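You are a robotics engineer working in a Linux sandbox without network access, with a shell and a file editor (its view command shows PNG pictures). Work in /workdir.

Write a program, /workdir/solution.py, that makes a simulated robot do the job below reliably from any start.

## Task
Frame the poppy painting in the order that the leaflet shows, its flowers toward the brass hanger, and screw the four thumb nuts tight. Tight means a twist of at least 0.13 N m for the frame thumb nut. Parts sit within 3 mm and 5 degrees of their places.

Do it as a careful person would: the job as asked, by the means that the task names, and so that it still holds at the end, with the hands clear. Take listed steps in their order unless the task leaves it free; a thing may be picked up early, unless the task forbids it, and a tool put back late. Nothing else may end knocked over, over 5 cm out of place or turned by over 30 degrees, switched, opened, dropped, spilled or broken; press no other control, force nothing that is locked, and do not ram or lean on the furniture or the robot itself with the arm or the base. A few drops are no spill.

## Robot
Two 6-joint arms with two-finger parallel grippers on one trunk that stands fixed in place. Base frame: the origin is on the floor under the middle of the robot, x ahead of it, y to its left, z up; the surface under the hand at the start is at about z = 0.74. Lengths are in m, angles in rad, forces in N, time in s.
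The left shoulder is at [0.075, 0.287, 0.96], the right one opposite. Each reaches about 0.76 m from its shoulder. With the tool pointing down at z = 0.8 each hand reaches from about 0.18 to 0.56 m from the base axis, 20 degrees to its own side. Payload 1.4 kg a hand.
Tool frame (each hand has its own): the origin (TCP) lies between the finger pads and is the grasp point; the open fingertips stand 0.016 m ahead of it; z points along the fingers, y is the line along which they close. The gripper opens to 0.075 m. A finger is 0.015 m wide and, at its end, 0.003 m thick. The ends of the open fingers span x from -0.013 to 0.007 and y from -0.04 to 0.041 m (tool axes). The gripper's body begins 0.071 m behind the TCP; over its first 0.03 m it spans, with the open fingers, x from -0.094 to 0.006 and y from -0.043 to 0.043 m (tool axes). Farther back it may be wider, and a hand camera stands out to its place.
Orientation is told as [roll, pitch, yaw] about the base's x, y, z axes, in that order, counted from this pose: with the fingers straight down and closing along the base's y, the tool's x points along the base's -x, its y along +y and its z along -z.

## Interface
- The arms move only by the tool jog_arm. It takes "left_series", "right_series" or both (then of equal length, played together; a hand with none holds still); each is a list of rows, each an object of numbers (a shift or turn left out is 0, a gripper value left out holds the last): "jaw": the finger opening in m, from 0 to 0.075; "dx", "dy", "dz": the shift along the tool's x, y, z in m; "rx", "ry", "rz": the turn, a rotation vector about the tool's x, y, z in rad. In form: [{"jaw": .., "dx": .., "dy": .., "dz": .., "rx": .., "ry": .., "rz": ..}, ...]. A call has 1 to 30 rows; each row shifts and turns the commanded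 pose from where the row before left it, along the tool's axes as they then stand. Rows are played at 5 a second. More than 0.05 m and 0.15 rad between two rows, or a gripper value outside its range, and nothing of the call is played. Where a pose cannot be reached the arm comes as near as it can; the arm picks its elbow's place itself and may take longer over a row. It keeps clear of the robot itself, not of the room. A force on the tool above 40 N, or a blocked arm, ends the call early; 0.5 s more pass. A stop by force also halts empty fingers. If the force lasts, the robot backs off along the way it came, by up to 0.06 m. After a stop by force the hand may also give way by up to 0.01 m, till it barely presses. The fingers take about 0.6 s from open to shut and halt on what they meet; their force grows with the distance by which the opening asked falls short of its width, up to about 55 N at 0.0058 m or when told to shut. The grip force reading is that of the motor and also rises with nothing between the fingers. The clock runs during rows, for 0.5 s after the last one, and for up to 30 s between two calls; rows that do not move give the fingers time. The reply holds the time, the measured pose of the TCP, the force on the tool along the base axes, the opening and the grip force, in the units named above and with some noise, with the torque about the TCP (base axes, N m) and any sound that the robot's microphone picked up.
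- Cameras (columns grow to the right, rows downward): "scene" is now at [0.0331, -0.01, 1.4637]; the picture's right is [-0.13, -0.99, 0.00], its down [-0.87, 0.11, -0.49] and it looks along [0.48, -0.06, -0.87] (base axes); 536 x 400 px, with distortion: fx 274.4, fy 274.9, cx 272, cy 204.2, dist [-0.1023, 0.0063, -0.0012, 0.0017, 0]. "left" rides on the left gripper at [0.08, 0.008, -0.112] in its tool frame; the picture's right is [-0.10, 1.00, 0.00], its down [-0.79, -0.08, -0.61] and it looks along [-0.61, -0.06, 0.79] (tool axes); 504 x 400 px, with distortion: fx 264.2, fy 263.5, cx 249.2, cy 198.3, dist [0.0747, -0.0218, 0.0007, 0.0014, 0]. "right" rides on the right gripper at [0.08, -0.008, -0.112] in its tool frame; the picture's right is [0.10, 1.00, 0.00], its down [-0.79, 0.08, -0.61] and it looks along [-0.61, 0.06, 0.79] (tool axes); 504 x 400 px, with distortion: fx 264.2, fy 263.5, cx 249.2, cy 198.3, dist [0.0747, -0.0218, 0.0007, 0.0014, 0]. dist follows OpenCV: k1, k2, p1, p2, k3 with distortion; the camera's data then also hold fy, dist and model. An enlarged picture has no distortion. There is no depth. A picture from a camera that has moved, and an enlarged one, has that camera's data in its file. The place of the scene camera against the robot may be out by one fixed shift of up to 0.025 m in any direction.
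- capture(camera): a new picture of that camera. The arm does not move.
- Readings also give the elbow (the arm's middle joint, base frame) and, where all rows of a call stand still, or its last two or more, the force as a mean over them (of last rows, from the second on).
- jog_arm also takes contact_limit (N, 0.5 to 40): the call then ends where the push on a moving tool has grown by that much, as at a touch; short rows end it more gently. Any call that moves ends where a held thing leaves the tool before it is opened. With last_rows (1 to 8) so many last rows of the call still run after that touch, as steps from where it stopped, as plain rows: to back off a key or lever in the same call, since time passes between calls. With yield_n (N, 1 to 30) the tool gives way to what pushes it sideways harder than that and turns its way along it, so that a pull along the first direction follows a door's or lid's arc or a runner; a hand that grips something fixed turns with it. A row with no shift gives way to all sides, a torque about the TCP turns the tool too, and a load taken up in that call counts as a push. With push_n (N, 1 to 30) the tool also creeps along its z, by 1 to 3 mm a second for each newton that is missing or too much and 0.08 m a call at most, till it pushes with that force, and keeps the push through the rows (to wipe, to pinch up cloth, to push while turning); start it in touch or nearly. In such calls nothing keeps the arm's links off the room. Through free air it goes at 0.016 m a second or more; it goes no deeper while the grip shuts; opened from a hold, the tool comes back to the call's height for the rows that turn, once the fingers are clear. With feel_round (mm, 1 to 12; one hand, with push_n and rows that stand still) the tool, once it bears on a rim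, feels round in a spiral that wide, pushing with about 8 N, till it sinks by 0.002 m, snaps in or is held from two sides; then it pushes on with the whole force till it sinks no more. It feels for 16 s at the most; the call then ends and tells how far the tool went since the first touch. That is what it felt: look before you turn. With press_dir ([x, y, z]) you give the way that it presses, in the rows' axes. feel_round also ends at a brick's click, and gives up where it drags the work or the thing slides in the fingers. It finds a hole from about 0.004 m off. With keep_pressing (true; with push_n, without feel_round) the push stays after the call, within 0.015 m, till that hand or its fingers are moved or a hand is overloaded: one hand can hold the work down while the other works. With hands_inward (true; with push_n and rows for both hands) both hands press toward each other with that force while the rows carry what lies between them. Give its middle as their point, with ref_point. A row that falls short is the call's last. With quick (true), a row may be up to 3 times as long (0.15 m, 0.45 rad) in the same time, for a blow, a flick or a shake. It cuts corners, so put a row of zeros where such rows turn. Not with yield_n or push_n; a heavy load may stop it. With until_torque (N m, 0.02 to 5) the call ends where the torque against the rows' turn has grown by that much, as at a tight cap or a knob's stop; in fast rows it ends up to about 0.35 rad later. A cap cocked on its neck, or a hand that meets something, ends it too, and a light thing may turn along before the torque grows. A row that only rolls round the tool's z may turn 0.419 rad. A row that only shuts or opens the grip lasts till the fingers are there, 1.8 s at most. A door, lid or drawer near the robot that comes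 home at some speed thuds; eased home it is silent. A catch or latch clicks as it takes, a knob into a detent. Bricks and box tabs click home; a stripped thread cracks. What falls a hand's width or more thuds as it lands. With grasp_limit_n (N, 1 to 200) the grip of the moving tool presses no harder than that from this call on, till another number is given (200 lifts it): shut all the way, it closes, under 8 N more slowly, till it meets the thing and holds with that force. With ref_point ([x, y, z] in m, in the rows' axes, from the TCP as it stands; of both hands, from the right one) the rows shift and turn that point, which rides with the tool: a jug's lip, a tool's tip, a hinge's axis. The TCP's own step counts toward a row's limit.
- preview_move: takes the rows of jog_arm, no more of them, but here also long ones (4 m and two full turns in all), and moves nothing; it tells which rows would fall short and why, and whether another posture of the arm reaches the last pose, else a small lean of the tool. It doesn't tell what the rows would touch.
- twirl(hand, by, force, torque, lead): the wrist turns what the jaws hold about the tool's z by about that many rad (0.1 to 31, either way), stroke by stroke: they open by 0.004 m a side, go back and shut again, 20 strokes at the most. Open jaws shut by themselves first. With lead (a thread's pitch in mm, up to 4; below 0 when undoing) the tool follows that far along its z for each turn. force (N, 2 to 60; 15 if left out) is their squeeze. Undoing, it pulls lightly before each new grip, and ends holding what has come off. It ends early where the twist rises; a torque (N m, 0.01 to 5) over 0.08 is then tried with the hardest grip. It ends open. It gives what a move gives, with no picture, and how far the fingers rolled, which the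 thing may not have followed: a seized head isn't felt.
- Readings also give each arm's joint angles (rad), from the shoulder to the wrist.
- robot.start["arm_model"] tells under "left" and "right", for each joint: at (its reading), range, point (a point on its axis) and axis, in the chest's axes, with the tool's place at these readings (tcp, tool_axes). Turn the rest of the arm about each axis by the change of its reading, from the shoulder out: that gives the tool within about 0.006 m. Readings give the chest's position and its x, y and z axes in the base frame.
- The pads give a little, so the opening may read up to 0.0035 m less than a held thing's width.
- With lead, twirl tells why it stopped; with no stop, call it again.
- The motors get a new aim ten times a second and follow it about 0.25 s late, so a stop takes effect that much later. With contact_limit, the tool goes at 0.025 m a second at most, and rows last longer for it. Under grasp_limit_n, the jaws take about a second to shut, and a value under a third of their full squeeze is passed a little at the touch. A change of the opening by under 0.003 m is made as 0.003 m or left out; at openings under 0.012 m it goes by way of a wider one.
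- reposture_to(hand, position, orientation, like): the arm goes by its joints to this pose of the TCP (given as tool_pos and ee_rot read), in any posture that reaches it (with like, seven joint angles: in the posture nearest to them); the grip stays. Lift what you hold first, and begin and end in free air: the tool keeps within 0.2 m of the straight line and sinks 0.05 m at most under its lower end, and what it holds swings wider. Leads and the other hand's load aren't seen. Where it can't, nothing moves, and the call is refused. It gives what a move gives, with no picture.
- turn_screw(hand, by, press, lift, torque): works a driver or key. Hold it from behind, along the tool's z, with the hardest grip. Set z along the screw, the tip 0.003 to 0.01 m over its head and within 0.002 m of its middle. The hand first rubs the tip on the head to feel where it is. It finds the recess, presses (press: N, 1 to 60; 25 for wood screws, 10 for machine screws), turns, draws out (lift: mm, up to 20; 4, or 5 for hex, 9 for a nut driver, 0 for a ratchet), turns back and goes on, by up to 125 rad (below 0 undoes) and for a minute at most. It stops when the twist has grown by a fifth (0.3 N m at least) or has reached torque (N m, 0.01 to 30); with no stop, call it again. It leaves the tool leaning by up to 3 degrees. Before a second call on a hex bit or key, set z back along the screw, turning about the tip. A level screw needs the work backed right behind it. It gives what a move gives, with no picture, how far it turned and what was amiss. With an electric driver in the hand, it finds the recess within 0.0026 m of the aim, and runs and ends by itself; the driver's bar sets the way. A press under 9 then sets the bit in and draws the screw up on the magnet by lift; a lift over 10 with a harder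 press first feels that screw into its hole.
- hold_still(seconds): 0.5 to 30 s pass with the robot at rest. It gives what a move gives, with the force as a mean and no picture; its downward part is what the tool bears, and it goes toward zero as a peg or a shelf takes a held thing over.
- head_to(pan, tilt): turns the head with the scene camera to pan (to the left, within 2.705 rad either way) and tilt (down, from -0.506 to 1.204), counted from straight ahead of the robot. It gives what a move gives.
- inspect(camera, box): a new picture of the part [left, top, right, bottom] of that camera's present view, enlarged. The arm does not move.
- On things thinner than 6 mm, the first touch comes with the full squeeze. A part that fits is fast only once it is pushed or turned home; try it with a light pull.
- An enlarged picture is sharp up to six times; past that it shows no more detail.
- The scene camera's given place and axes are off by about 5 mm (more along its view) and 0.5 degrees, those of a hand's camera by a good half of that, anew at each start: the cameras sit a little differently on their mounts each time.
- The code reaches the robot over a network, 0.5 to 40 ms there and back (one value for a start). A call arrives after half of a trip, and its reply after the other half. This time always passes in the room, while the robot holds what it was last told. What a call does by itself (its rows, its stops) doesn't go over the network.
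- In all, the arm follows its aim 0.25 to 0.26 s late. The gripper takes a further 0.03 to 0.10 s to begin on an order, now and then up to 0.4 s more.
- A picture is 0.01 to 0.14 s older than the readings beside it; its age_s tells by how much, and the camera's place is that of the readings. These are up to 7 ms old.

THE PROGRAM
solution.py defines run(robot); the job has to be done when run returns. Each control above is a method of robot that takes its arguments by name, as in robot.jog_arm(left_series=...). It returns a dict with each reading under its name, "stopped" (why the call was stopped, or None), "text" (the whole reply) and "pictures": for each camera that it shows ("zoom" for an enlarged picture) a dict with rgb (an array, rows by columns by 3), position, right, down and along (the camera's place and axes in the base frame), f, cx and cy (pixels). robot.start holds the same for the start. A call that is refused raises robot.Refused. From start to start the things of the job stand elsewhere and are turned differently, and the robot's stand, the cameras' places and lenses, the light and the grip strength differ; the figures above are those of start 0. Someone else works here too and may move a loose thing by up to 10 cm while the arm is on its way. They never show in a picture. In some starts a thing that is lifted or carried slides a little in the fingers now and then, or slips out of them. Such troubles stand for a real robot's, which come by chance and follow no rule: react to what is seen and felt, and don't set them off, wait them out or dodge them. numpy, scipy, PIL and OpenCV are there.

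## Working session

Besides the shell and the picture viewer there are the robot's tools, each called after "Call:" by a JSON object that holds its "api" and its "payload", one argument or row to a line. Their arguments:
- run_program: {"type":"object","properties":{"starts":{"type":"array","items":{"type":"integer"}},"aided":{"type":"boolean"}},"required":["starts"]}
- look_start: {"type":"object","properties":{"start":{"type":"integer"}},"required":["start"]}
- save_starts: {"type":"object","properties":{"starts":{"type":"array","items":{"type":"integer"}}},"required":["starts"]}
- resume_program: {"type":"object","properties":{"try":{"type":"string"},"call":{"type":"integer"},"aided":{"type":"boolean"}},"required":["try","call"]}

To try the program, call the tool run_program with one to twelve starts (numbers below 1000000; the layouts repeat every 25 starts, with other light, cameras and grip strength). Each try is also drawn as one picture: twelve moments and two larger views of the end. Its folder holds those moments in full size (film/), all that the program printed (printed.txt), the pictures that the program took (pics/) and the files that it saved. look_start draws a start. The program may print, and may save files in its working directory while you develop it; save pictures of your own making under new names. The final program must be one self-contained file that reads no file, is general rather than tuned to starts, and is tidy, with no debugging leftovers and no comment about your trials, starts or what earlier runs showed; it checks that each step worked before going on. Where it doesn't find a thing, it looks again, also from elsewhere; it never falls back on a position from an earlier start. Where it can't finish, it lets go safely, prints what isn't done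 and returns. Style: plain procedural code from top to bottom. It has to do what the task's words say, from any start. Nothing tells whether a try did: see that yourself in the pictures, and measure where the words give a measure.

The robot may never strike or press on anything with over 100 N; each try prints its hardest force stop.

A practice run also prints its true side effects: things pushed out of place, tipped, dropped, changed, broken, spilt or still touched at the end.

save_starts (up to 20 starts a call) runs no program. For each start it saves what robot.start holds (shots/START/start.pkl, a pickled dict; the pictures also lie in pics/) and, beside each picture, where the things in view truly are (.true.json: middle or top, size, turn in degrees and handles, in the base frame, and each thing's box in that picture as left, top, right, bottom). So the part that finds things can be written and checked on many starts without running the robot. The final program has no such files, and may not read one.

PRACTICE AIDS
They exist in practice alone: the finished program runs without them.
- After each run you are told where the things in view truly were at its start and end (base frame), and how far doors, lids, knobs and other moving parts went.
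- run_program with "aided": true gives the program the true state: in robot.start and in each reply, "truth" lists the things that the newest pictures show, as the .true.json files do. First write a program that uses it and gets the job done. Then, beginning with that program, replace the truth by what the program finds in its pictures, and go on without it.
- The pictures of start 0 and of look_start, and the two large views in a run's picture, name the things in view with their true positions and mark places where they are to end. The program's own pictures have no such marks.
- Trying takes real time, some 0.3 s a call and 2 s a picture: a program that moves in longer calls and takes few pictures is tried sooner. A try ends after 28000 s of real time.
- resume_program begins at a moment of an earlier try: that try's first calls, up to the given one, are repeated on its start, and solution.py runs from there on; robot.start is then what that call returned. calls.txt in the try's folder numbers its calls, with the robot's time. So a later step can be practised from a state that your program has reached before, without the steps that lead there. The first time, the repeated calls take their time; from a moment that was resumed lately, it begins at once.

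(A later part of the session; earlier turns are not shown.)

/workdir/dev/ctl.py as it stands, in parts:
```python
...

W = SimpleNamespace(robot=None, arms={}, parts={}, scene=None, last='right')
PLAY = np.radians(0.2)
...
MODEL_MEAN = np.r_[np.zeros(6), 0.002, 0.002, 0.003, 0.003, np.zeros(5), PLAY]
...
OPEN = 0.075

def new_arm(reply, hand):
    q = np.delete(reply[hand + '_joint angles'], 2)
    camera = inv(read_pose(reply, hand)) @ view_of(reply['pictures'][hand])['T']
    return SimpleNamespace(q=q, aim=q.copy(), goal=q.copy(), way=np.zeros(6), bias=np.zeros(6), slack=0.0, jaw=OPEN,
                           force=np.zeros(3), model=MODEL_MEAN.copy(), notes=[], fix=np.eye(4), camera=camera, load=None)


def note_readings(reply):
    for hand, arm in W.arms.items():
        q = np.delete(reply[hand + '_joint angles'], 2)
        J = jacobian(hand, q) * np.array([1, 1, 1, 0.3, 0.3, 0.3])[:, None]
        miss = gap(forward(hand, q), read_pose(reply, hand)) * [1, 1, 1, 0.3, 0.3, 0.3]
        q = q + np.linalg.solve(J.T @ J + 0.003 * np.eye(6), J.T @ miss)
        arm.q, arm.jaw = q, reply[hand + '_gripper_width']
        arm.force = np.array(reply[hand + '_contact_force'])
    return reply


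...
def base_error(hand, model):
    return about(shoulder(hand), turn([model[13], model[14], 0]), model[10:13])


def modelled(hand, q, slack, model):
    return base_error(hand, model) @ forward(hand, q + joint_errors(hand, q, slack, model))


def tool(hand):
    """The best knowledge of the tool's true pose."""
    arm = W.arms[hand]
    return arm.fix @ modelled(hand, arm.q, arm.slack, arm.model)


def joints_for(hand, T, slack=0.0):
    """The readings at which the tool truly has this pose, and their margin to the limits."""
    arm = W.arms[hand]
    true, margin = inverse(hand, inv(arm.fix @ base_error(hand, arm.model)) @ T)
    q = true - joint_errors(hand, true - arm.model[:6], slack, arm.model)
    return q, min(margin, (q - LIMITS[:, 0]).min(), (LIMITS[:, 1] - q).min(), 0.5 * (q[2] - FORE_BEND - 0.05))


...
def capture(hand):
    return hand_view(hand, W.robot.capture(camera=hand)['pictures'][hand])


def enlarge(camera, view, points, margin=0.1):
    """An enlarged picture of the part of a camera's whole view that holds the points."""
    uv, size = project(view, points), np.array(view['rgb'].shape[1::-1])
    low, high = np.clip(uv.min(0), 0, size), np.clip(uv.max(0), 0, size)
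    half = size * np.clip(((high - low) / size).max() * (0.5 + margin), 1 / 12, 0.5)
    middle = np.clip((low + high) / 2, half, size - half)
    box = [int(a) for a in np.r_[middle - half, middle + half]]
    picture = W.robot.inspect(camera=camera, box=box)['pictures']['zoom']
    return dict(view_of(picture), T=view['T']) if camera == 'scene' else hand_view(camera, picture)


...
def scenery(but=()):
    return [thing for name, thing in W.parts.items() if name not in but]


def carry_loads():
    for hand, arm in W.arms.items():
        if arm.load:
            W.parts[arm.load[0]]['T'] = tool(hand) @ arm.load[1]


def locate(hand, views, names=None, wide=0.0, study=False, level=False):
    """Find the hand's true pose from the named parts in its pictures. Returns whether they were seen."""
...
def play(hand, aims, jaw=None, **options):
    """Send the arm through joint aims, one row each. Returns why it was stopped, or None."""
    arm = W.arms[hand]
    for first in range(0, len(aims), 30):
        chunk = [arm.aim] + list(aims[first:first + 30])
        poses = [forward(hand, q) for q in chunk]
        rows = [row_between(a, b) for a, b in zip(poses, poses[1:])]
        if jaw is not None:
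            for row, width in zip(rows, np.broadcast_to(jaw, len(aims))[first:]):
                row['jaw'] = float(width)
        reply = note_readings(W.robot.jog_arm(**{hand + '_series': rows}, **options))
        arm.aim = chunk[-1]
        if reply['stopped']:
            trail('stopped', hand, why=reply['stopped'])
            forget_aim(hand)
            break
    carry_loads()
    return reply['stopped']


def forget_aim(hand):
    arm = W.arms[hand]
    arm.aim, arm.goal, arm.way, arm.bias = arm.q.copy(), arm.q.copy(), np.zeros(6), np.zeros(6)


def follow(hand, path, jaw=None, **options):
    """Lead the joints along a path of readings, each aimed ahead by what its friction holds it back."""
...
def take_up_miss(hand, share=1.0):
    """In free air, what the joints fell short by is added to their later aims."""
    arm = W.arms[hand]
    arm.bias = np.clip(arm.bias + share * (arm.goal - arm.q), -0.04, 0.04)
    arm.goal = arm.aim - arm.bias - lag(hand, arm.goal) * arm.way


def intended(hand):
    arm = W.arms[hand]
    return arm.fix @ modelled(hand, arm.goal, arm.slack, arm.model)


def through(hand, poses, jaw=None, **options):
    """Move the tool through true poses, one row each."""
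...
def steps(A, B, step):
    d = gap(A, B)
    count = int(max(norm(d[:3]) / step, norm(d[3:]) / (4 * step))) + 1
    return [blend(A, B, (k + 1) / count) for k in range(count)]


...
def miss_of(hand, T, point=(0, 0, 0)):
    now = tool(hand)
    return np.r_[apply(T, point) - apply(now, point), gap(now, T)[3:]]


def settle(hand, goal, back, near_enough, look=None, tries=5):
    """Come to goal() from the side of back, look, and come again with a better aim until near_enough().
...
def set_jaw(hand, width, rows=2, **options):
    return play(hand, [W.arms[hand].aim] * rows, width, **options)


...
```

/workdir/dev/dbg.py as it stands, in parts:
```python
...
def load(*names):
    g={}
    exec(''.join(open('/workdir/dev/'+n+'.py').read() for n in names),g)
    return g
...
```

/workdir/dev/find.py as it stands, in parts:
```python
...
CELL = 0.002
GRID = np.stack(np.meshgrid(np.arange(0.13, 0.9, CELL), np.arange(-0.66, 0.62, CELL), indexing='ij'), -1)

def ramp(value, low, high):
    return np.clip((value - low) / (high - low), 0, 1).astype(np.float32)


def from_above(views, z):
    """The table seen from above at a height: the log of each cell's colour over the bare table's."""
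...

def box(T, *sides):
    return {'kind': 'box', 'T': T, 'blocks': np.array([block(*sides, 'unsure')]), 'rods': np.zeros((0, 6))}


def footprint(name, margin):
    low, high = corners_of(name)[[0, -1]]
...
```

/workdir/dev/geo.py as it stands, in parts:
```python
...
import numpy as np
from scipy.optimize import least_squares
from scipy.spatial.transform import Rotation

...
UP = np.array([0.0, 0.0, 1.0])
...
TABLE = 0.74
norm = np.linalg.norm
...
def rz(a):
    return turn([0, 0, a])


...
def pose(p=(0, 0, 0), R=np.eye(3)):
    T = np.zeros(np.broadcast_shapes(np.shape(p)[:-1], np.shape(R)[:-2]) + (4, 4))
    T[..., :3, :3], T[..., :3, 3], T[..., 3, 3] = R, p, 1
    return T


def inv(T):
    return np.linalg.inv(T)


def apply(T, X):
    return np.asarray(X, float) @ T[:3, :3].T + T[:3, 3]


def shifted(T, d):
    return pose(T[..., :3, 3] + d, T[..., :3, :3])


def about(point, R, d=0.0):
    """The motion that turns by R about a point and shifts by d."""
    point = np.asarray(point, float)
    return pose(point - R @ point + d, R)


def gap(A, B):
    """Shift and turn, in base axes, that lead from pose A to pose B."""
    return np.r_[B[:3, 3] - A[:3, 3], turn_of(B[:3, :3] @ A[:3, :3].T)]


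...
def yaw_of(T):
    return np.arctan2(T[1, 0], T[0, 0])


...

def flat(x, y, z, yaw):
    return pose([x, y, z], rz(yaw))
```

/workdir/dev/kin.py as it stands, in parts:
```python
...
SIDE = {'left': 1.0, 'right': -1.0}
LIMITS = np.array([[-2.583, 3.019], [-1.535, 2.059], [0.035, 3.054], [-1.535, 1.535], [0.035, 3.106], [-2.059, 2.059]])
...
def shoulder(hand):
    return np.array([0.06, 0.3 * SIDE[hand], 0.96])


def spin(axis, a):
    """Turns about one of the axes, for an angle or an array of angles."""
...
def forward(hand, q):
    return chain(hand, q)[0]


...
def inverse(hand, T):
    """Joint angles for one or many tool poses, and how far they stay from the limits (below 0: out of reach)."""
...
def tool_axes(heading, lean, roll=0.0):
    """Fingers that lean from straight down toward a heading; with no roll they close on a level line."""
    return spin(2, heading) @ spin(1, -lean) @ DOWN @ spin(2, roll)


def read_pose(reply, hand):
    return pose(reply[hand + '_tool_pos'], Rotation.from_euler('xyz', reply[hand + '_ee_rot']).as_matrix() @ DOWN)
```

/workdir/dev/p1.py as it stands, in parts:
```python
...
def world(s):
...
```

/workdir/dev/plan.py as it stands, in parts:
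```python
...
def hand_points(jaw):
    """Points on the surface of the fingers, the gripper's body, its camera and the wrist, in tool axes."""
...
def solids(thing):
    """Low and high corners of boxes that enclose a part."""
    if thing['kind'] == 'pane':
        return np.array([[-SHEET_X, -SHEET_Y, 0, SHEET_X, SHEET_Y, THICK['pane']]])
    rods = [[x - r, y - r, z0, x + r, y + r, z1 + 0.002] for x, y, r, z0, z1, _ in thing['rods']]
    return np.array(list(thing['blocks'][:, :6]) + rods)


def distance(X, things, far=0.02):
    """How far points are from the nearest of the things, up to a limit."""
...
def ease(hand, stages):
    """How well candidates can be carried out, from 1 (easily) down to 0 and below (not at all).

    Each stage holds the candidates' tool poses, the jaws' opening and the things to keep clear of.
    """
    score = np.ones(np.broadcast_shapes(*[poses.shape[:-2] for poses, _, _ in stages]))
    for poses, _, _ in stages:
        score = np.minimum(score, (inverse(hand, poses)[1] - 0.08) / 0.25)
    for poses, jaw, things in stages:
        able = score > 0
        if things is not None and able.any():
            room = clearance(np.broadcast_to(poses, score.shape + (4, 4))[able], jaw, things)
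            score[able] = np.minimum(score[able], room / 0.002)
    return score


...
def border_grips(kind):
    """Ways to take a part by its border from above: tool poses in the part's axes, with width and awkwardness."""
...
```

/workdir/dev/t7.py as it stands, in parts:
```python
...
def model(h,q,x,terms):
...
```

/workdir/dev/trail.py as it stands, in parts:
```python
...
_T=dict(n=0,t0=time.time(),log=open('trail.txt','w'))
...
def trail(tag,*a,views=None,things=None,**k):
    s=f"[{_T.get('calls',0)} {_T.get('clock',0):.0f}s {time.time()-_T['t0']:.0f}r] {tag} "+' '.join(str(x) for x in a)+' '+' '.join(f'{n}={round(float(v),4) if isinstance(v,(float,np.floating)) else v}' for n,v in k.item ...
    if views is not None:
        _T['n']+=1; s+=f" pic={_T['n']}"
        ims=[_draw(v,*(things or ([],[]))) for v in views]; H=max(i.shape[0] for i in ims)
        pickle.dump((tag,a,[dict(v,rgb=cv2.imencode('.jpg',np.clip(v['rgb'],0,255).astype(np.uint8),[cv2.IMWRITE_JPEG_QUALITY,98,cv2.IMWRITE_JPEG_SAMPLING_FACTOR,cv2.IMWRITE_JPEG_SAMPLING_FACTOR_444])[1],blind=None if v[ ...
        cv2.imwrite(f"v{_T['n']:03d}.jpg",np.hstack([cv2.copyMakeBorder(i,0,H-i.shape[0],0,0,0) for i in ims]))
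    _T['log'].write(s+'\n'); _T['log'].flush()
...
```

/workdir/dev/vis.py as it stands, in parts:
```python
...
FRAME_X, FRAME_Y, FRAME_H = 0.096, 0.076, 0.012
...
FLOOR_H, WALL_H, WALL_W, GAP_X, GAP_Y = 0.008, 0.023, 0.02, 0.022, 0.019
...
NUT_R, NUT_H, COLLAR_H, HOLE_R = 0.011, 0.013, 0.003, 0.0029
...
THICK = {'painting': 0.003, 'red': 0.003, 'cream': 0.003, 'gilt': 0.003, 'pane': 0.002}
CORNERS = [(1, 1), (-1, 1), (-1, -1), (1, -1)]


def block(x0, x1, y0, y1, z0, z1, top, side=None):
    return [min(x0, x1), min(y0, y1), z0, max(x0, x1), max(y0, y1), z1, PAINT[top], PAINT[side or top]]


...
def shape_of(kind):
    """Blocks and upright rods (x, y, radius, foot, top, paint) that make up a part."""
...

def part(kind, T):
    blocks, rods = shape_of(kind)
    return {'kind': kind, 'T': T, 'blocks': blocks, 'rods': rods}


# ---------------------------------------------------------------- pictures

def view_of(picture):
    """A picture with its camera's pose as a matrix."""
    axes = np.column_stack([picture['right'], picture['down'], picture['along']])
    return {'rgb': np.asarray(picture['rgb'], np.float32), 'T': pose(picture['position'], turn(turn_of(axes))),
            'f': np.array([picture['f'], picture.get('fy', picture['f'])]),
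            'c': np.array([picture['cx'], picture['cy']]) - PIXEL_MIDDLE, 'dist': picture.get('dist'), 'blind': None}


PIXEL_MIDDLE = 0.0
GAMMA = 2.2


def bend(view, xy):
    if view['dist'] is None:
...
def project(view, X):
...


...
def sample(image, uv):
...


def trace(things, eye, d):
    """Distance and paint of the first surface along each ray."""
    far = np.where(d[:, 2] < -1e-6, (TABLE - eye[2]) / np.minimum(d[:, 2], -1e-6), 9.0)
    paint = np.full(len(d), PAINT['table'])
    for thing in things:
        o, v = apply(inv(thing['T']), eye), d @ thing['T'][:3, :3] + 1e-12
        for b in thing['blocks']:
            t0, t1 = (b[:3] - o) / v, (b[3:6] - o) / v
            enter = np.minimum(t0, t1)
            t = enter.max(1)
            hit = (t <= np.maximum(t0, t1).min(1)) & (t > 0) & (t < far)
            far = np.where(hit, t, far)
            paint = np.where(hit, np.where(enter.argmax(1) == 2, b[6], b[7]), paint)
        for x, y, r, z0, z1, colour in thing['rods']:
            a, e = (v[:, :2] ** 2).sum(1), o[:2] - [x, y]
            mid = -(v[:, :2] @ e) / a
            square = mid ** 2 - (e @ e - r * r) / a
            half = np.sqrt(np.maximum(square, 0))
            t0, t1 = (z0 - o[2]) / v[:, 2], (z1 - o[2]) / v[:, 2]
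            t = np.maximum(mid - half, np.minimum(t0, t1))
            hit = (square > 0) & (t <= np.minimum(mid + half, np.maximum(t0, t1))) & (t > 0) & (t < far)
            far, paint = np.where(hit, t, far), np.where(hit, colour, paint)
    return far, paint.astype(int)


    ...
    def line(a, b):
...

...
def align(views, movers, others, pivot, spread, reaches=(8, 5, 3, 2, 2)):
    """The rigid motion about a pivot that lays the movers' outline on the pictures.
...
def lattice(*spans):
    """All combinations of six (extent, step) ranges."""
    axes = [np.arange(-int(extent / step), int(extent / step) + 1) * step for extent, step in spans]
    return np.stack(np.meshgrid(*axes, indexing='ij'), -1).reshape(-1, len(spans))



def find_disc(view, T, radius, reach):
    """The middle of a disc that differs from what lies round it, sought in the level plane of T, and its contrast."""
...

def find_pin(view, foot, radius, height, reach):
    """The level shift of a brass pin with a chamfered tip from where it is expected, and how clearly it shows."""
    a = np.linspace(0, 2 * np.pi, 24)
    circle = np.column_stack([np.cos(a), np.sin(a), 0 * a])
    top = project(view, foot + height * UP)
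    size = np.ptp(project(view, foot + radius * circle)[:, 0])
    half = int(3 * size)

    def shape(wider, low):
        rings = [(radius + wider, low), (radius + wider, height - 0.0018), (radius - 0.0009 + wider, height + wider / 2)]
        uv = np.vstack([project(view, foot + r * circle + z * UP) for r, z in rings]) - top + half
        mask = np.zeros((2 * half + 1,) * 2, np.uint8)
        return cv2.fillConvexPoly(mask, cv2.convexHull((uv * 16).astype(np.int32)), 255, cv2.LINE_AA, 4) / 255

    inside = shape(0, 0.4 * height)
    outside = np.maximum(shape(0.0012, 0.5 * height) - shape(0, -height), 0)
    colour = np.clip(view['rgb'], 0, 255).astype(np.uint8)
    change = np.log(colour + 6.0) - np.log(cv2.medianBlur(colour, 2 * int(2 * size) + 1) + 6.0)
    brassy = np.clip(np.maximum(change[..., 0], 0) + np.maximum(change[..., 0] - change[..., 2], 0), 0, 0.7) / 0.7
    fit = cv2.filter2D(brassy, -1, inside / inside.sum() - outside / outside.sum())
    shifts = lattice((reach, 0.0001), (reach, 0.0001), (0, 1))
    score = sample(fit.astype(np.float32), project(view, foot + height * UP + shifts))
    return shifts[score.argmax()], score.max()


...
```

View /tmp/a.png

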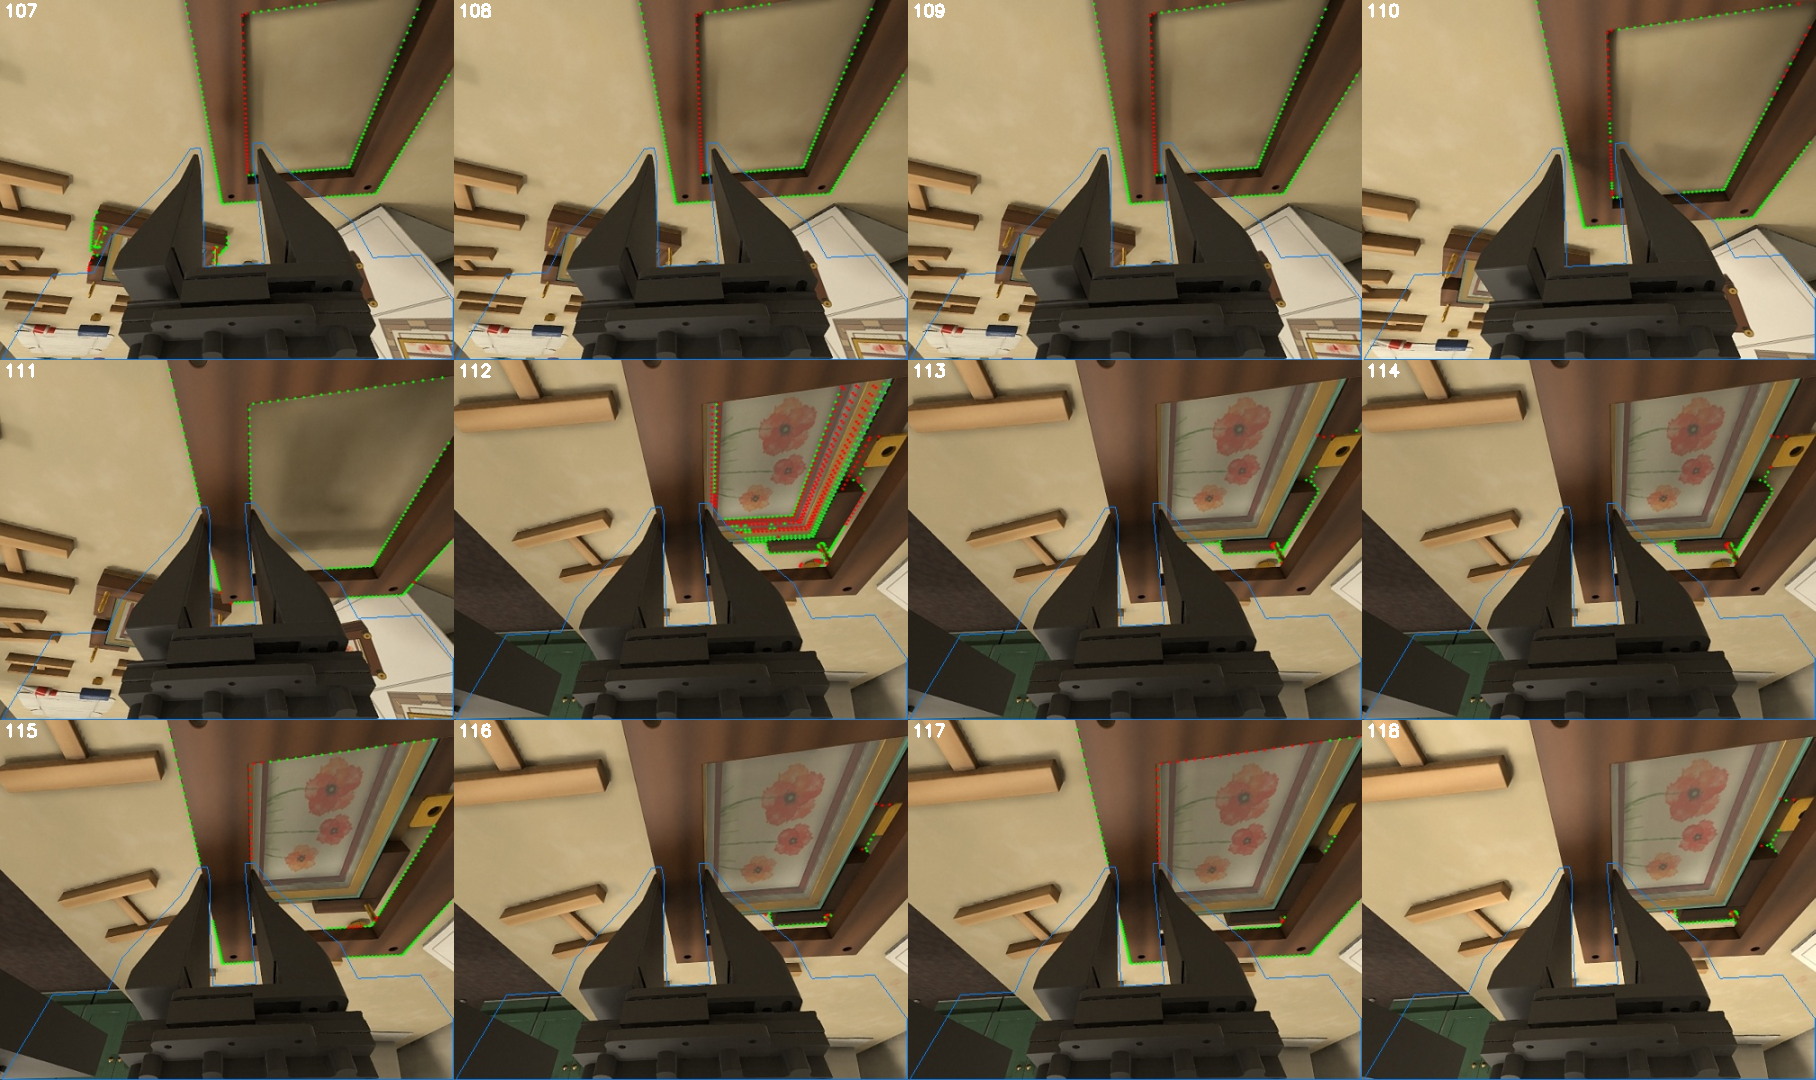

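```bash
cd /workdir/dev && python3 - <<'E'
import re
def sub(f,a,b,n=1):
    s=open(f).read(); assert a in s,(f,a); open(f,'w').write(s.replace(a,b,n))
sub('geo.py','from scipy.optimize import least_squares\n','from scipy import sparse\nfrom scipy.optimize import least_squares\nfrom scipy.sparse.csgraph import dijkstra\n')
sub('geo.py','''def flat(x, y, z, yaw):
    return pose([x, y, z], rz(yaw))
''','''def flat(x, y, z, yaw):
    return pose([x, y, z], rz(yaw))


def ramp(value, low, high):
    return np.clip((value - low) / (high - low), 0, 1).astype(np.float32)
''')
sub('find.py','''def ramp(value, low, high):
    return np.clip((value - low) / (high - low), 0, 1).astype(np.float32)


''','')
sub('vis.py'," - PIXEL_MIDDLE, 'dist'",", 'dist'")
sub('vis.py','''

PIXEL_MIDDLE = 0.0
GAMMA = 2.2
''','')
sub('vis.py','''# ---------------------------------------------------------------- pictures

''','''# ---------------------------------------------------------------- pictures

GAMMA = 2.2


''')
sub('vis.py',"CORNERS = [(1, 1), (-1, 1), (-1, -1), (1, -1)]\n","CORNERS = [(1, 1), (-1, 1), (-1, -1), (1, -1)]\nSQUARE = np.array([[i, j, 0.0] for i, j in CORNERS])\n")
sub('vis.py','''def part(kind, T):
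    blocks, rods = shape_of(kind)
    return {'kind': kind, 'T': T, 'blocks': blocks, 'rods': rods}
''','''def part(kind, T):
    """A part at a pose. Its filling is what lies in it: that hides things, but its outline is not looked for."""
    blocks, rods = shape_of(kind)
    return {'kind': kind, 'T': T, 'blocks': blocks, 'rods': rods, 'filling': []}


def box(T, *sides):
    return dict(part('box', T), blocks=np.array([block(*sides, 'unsure')]))
''')
sub('vis.py',"        for b in thing['blocks']:\n            t0, t1","        for b in list(thing['blocks']) + thing['filling']:\n            t0, t1")
sub('vis.py','len(spans))\n\n\n\n','len(spans))\n\n\n')
sub('vis.py','''def find_pin(''','''def find_brass(view, top, reach):
    """The middle of the most nut-like patch of brass, sought in the level plane through top."""
    half = int((reach + 0.018) / 0.0005)
    a, b = np.mgrid[-half:half + 1, -half:half + 1] * 0.0005
    r, g, blue = np.moveaxis(np.log(sample(view['rgb'], project(view, top + np.dstack([a, b, 0 * a]))) + 6), -1, 0)
    brass = g - blue - np.maximum(r - g - 0.4, 0)
    radius = np.hypot(*np.mgrid[-36:37, -36:37]) * 0.0005
    inside, outside = radius < NUT_R, (radius > NUT_R + 0.002) & (radius < 0.018)
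    score = cv2.filter2D(brass, -1, inside / inside.sum() - outside / outside.sum()) - (np.hypot(a, b) > reach)
    k = np.unravel_index(score.argmax(), score.shape)
    return top + [a[k], b[k], 0]


def find_pin(''')
sub('find.py','''def box(T, *sides):
    return {'kind': 'box', 'T': T, 'blocks': np.array([block(*sides, 'unsure')]), 'rods': np.zeros((0, 6))}


''','')
# control
sub('ctl.py',"W = SimpleNamespace(robot=None, arms={}, parts={}, scene=None, last='right')","W = SimpleNamespace()")
sub('ctl.py','''def new_arm(reply, hand):
    q = np.delete(reply[hand + '_joint angles'], 2)
    camera = inv(read_pose(reply, hand)) @ view_of(reply['pictures'][hand])['T']
    return SimpleNamespace(q=q, aim=q.copy(), goal=q.copy(), way=np.zeros(6), bias=np.zeros(6), slack=0.0, jaw=OPEN,
                           force=np.zeros(3), model=MODEL_MEAN.copy(), notes=[], fix=np.eye(4), camera=camera, load=None)
''','''class Setback(Exception):
    """A step did not work. It may be tried again after a new look at the table."""


def new_arm(reply, hand):
    q, whole = np.delete(reply[hand + '_joint angles'], 2), view_of(reply['pictures'][hand])
    return SimpleNamespace(q=q, aim=q.copy(), goal=q.copy(), way=np.zeros(6), bias=np.zeros(6), slack=0.0, jaw=OPEN,
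                           twist=0.0, model=MODEL_MEAN.copy(), notes=[], fix=np.eye(4), whole=whole,
                           camera=inv(read_pose(reply, hand)) @ whole['T'], load=None, taken=None, parked=False)
''')
sub('ctl.py','''        arm.q, arm.jaw = q, reply[hand + '_gripper_width']
        arm.force = np.array(reply[hand + '_contact_force'])
''','''        arm.q, arm.jaw, arm.twist = q, reply[hand + '_gripper_width'], reply[hand + '_moment'][2]
''')
sub('ctl.py','''def enlarge(camera, view, points, margin=0.1):
    """An enlarged picture of the part of a camera's whole view that holds the points."""
    uv,''','''def enlarge(camera, points, margin=0.0):
    """An enlarged picture of the part of a camera's view that holds the points."""
    view = W.scene if camera == 'scene' else dict(W.arms[camera].whole, T=tool(camera) @ W.arms[camera].camera)
    uv,''')
sub('ctl.py',"    box = [int(a) for a in np.r_[middle - half, middle + half]]\n    picture = W.robot.inspect(camera=camera, box=box)","    sides = [int(a) for a in np.r_[middle - half, middle + half]]\n    picture = W.robot.inspect(camera=camera, box=sides)")
sub('ctl.py','''        arm.aim = chunk[-1]
        if reply['stopped']:
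            trail('stopped', hand, why=reply['stopped'])
            forget_aim(hand)
            break
    carry_loads()
    return reply['stopped']


def forget_aim(hand):
    arm = W.arms[hand]
    arm.aim, arm.goal, arm.way, arm.bias = arm.q.copy(), arm.q.copy(), np.zeros(6), np.zeros(6)
''','''        arm.aim, arm.parked = chunk[-1], False
        if reply['stopped']:
            trail('stopped', hand, why=reply['stopped'])
            arm.aim, arm.goal, arm.way, arm.bias = arm.q.copy(), arm.q.copy(), np.zeros(6), np.zeros(6)
            break
    carry_loads()
    if arm.load and 'left the tool' in (reply['stopped'] or ''):
        name, arm.load = arm.load[0], None
        raise Setback(f'the {name} slipped out of the fingers')
    return reply['stopped']
''')
sub('plan.py','''    for poses, _, _ in stages:
        score = np.minimum(score, (inverse(hand, poses)[1] - 0.08) / 0.25)
''','''    model = W.arms[hand].model
    for poses, _, _ in stages:
        q, margin = inverse(hand, inv(base_error(hand, model)) @ poses)
        margin = np.minimum(margin, np.minimum(q - model[:6] - LIMITS[:, 0], LIMITS[:, 1] - q + model[:6]).min(-1))
        score = np.minimum(score, (margin - 0.06) / 0.25)
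''')
E
cat > act.py <<'E'


# ---------------------------------------------------------------- going about

PARK = {'left': pose([0.21, 0.35, 1.0], tool_axes(0.3, 0.25)), 'right': pose([0.19, -0.47, 1.0], tool_axes(-0.9, 0.25))}


def obstacles(but=()):
    return scenery(but) + W.room


def corners_of(name):
    boxes = solids(W.parts[name])
    return np.array(list(itertools.product(*zip(boxes[:, :3].min(0), boxes[:, 3:].max(0)))))


def place_of(name):
    return W.parts[name]['T'][:3, 3]


def bearing(hand, point):
    return np.arctan2(*(point - shoulder(hand))[1::-1])


def reach_to(hand, points):
    return norm((points - shoulder(hand))[..., :2], axis=-1)


def travel(hand, T, jaw=None):
    """Swing by the joints to a pose, raised on the way as far as hand and load need to pass over things."""
    arm = W.arms[hand]
    start = arm.goal.copy()
    arm.fix = np.eye(4)
    end = joints_for(hand, T)[0]
    rough = [forward(hand, start + (end - start) * s) for s in np.linspace(0, 1, 9)]
    length = sum(max(norm(gap(a, b)[:3]), 0.33 * norm(gap(a, b)[3:])) for a, b in zip(rough, rough[1:]))
    share = np.linspace(0, 1, int(length / (0.025 if arm.load else 0.035)) + 4)
    eased = 0.5 * share + 0.5 * share ** 2 * (3 - 2 * share)
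    poses = np.array([modelled(hand, start + (end - start) * s, 0, arm.model) for s in eased])
    points, things = hand_points(arm.jaw), obstacles(arm.load[:1] if arm.load else ())
    if arm.load:
        low, high = corners_of(arm.load[0])[[0, -1]]
        spread = np.stack(np.meshgrid(*[np.linspace(a, b, n) for a, b, n in zip(low, high, (11, 9, 2))]), -1)
        points = np.vstack([points, apply(arm.load[1], spread.reshape(-1, 3))])
    X = points @ np.swapaxes(poses[:, :3, :3], 1, 2) + poses[:, None, :3, 3]
    lifts = np.arange(0, 0.16, 0.015)
    room = np.array([np.minimum(distance(X + lift * UP, things), X[..., 2] + lift - TABLE - 0.015).min(1) for lift in lifts])
    wanted = np.minimum(0.018, np.interp(share, [0, 0.25, 0.75, 1], [room[0, 0], 0.018, 0.018, room[0, -1]]))
    lift = lifts[np.minimum(room - wanted + 0.001, 0).argmax(0)]
    lift = np.array([(lift - 0.015 * np.abs(np.arange(len(lift)) - k)).max() for k in range(len(lift))])
    path = [joints_for(hand, shifted(P, up * UP))[0] for P, up in zip(poses, lift)]
    path += [joints_for(hand, shifted(T, up * UP))[0] for up in np.arange(lift[-1] - 0.015, -0.001, -0.015)]
    trail('travel', hand, T[:3, 3] * 1000, lift=lift.max(), room=(room - wanted).max(0).min(), margin=joints_for(hand, T)[1])
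    if follow(hand, path, jaw):
        raise Setback(f'the {hand} arm was stopped on its way')
    take_up_miss(hand, 0.6)


def rise(hand, height, step=0.012):
    line(hand, shifted(intended(hand), height * UP), step)


def park(hand):
    """Take a hand out of the scene camera's way. One that holds something only turns aside."""
    arm, T = W.arms[hand], tool(hand)
    if arm.load:
        aside = about(shoulder(hand), rz(-0.5 * (hand == 'right') - bearing(hand, T[:3, 3])), max(0.86 - T[2, 3], 0) * UP)
        travel(hand, aside @ T)
    elif not arm.parked:
        travel(hand, PARK[hand], OPEN)
        arm.parked = True


def use(hand):
    park('left' if hand == 'right' else 'right')
    W.last = hand


def hand_views(hand, views):
    return [dict(view, T=tool(hand) @ W.arms[hand].camera) for view in views]


def fit_part(thing, views, others, spread, reaches, pivot=(0, 0, 0)):
    """Lay a part's outline on the pictures. spread holds how far it may move along and about its own axes.

    Returns its pose, the share of the outline that was found and the number of points found.
    """
    axes = np.kron(np.eye(2), thing['T'][:3, :3])
    covariance = axes @ np.diag(np.maximum(spread, 1e-5) ** 2) @ axes.T
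    motion, share, count, _ = align(views, [thing], others, apply(thing['T'], pivot), covariance, reaches)
    return motion @ thing['T'], share, count


def refit(name, views, spread, reaches=(8, 5, 3, 2), pivot=(0, 0, 0)):
    """Correct a part's pose by the pictures. Returns whether they show it."""
    thing = W.parts[name]
    T, share, count = fit_part(thing, views, scenery([name]), spread, reaches, pivot)
    trail('refit', name, gap(thing['T'], T) * 1000, share=share, count=count, views=views, things=([dict(thing, T=T)], scenery([name])))
    if share > 0.4 and count > 20:
        thing['T'] = T
    return share > 0.4 and count > 20


def sight(hand, name):
    """Look with a hand's camera, and make the hand's pose agree with a part's."""
    view = capture(hand)
    locate(hand, [view], [name])
    return hand_views(hand, [view])[0]


def first_sight(hand, name):
    """After a journey, find the hand's pose among all parts and make sure that this one is still there."""
    view = capture(hand)
    locate(hand, [view], wide=0.06, study=True)
    refit(name, hand_views(hand, [view]), [0.005, 0.005, 0, 0, 0, 0.04], (12, 8, 5, 3))
    if not (locate(hand, [view], [name]) or locate(hand, [view], [name], wide=0.04)):
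        raise Setback(f'the {name} is not where it was')
    return hand_views(hand, [view])[0]


def hold(hand, name):
    W.arms[hand].load = (name, inv(tool(hand)) @ W.parts[name]['T'])


def grasp(hand, width, force):
    """Shut the fingers on something of this width."""
    arm = W.arms[hand]
    set_jaw(hand, 0.0, 6, grasp_limit_n=force)
    arm.taken = tool(hand)
    trail('jaw', arm.jaw, width, _T['last'][hand + '_grip_force'])
    if not -0.004 < arm.jaw - width < 0.003:
        raise Setback('the fingers did not close on the part')


def grip_border(hand, name, T, width, force):
    """Come down over a border, to the tool pose T in the part's axes, and take hold of it."""
    def over(height=0.014):
        return shifted(W.parts[name]['T'] @ T, height * UP)

    use(hand)
    travel(hand, over(0.045), width + 0.01)
    first_sight(hand, name)
    settle(hand, over, 0.02 * UP, lambda: norm(miss_of(hand, over())[:2]) < 0.002, lambda: sight(hand, name), 3)
    line(hand, over(0), 0.004)
    trail('at grip', miss_of(hand, over(0)) * 1000)
    grasp(hand, width, force)
    hold(hand, name)
E
cat > shove.py <<'E'


# ---------------------------------------------------------------- sliding the back to where the hands can work

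SLIDE_STEP = np.array([0.0125, 0.0125, np.pi / 24])


def route(ending):
    """The cheapest way to slide the back between the other things, as poses. ending gives each last pose's cost."""
    B = W.parts['back']['T']
    axes = [np.arange(-16, 9), np.arange(-20, 21), np.arange(-24, 24)]
    x, y, yaw = np.moveaxis(np.stack(np.meshgrid(*axes, indexing='ij'), -1) * SLIDE_STEP + [*B[:2, 3], yaw_of(B)], -1, 0)
    poses = pose(np.stack([x, y, TABLE + 0 * x], -1), spin(2, yaw))
    free = np.min([distance(np.dstack([GRID, np.full(GRID.shape[:2], TABLE + z)]), obstacles(['back']))
                   for z in (0.005, 0.0155)], 0).astype(np.float32)
    foot = np.vstack([lattice((0.5, 1 / 16), (0.5, 1 / 12)) * [2 * FRAME_X, 2 * FRAME_Y],
                      [[s * 0.012, FRAME_Y + 0.024] for s in (1, -1)]])
    room = np.zeros(x.shape)
    for k in range(x.shape[2]):
        cells = (poses[:, :, k, None, :2, 3] + foot @ poses[0, 0, k, :2, :2].T - GRID[0, 0]) / CELL
        room[:, :, k] = sample(free, cells[..., ::-1]).min(-1)
    nearest = np.minimum(*[reach_to(hand, poses[..., :3, 3]) for hand in SIDE])
    toll = 1 + 4 * (np.maximum(0.018 - room, 0) / 0.012) ** 3 + (np.maximum(nearest - 0.59, 0) / 0.015) ** 2
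    index, links = np.arange(x.size).reshape(x.shape), []
    for move in itertools.product((-1, 0, 1), repeat=3):
        a, b = index[1:-1, 1:-1].ravel(), np.roll(index, move, (0, 1, 2))[1:-1, 1:-1].ravel()
        links.append([norm(move * SLIDE_STEP * [1, 1, 0.08]) * (toll.flat[a] + toll.flat[b]) / 2, a, b])
    weights, a, b = map(np.concatenate, zip(*links))
    cost, before = dijkstra(sparse.csr_matrix((weights, (a, b)), (x.size,) * 2), True, index[16, 20, 24], True)
    path = [(cost + (ending(poses) + 0.03 * toll).ravel()).argmin()]
    while before[path[-1]] >= 0:
        path.append(before[path[-1]])
    path = np.column_stack([x.flat[path[::-1]], y.flat[path[::-1]], np.unwrap(yaw.flat[path[::-1]])])
    path[1:-1] = (path[:-2] + 2 * path[1:-1] + path[2:]) / 4
    return np.array([flat(px, py, TABLE, angle) for px, py, angle in path])


def longest_slide(path):
    """The hand and the grip that can follow a path farthest, and the number of its poses."""
    framed = 'frame' in W.laid
    grips = border_grips('frame' if framed else 'back')
    G = np.array([shifted(grip.T, WALL_H * framed * UP) for grip in grips])
    costs, best = np.array([grip.cost for grip in grips]), (-1, None, None, 0, 0)
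    for hand in SIDE:
        poses = path @ G[:, None]
        score = ease(hand, [(poses, grips[0].width + 0.01, obstacles(['back'])), (shifted(poses, 0.04 * UP), 0, None)])
        score = np.minimum.accumulate(score, 1)
        merit = np.where(score > 0.1, np.arange(len(path)) + 2 * score - 2 * costs[:, None] + 0.5 * (hand == W.last), -1)
        k, last = np.unravel_index(merit.argmax(), merit.shape)
        if merit[k, last] > best[0]:
            best = (merit[k, last], hand, G[k], grips[k].width, last + 1)
    return best[1:]


def slide_back(ending):
    """Slide the back, empty or framed, in as many grips as it takes, to where the cost of ending is low."""
    for _ in range(5):
        path = route(ending)
        hand, G, width, count = longest_slide(path)
        trail('SLIDE', hand, count, len(path), path[-1][:2, 3] * 1000, np.degrees(yaw_of(path[-1])))
        if count < 2:
            return
        grip_border(hand, 'back', G, width, 40)
        through(hand, [T for A, B in zip(path, path[1:count]) for T in steps(A @ G, B @ G, 0.012)])
        set_jaw(hand, width + 0.01, 3)
        W.arms[hand].load = None
        W.parts['back']['T'] = flat(*place_of('back')[:2], TABLE, yaw_of(W.parts['back']['T']))
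        rise(hand, 0.05)
        first_sight(hand, 'back')
        true_pose('back')
        if count == len(path):
            return
E
cat > p4.py <<'E'
from p1 import *
g=load('geo','kin','vis','ctl','plan','act','find','shove','lay','nut'); g['trail']=lambda *a,**k:None; globals().update(g)
def setup(s):
    P=world(s); W.room=[dict(P.pop(k),filling=[]) for k in ('plate','wall','leaflet')]; W.parts=P; W.laid=[]; W.last='right'; W.tight=[]; W.started=[]
    W.arms={h:SimpleNamespace(model=MODEL_MEAN*0,load=None) for h in SIDE}
    return P
E
```

```text
(no output)
```

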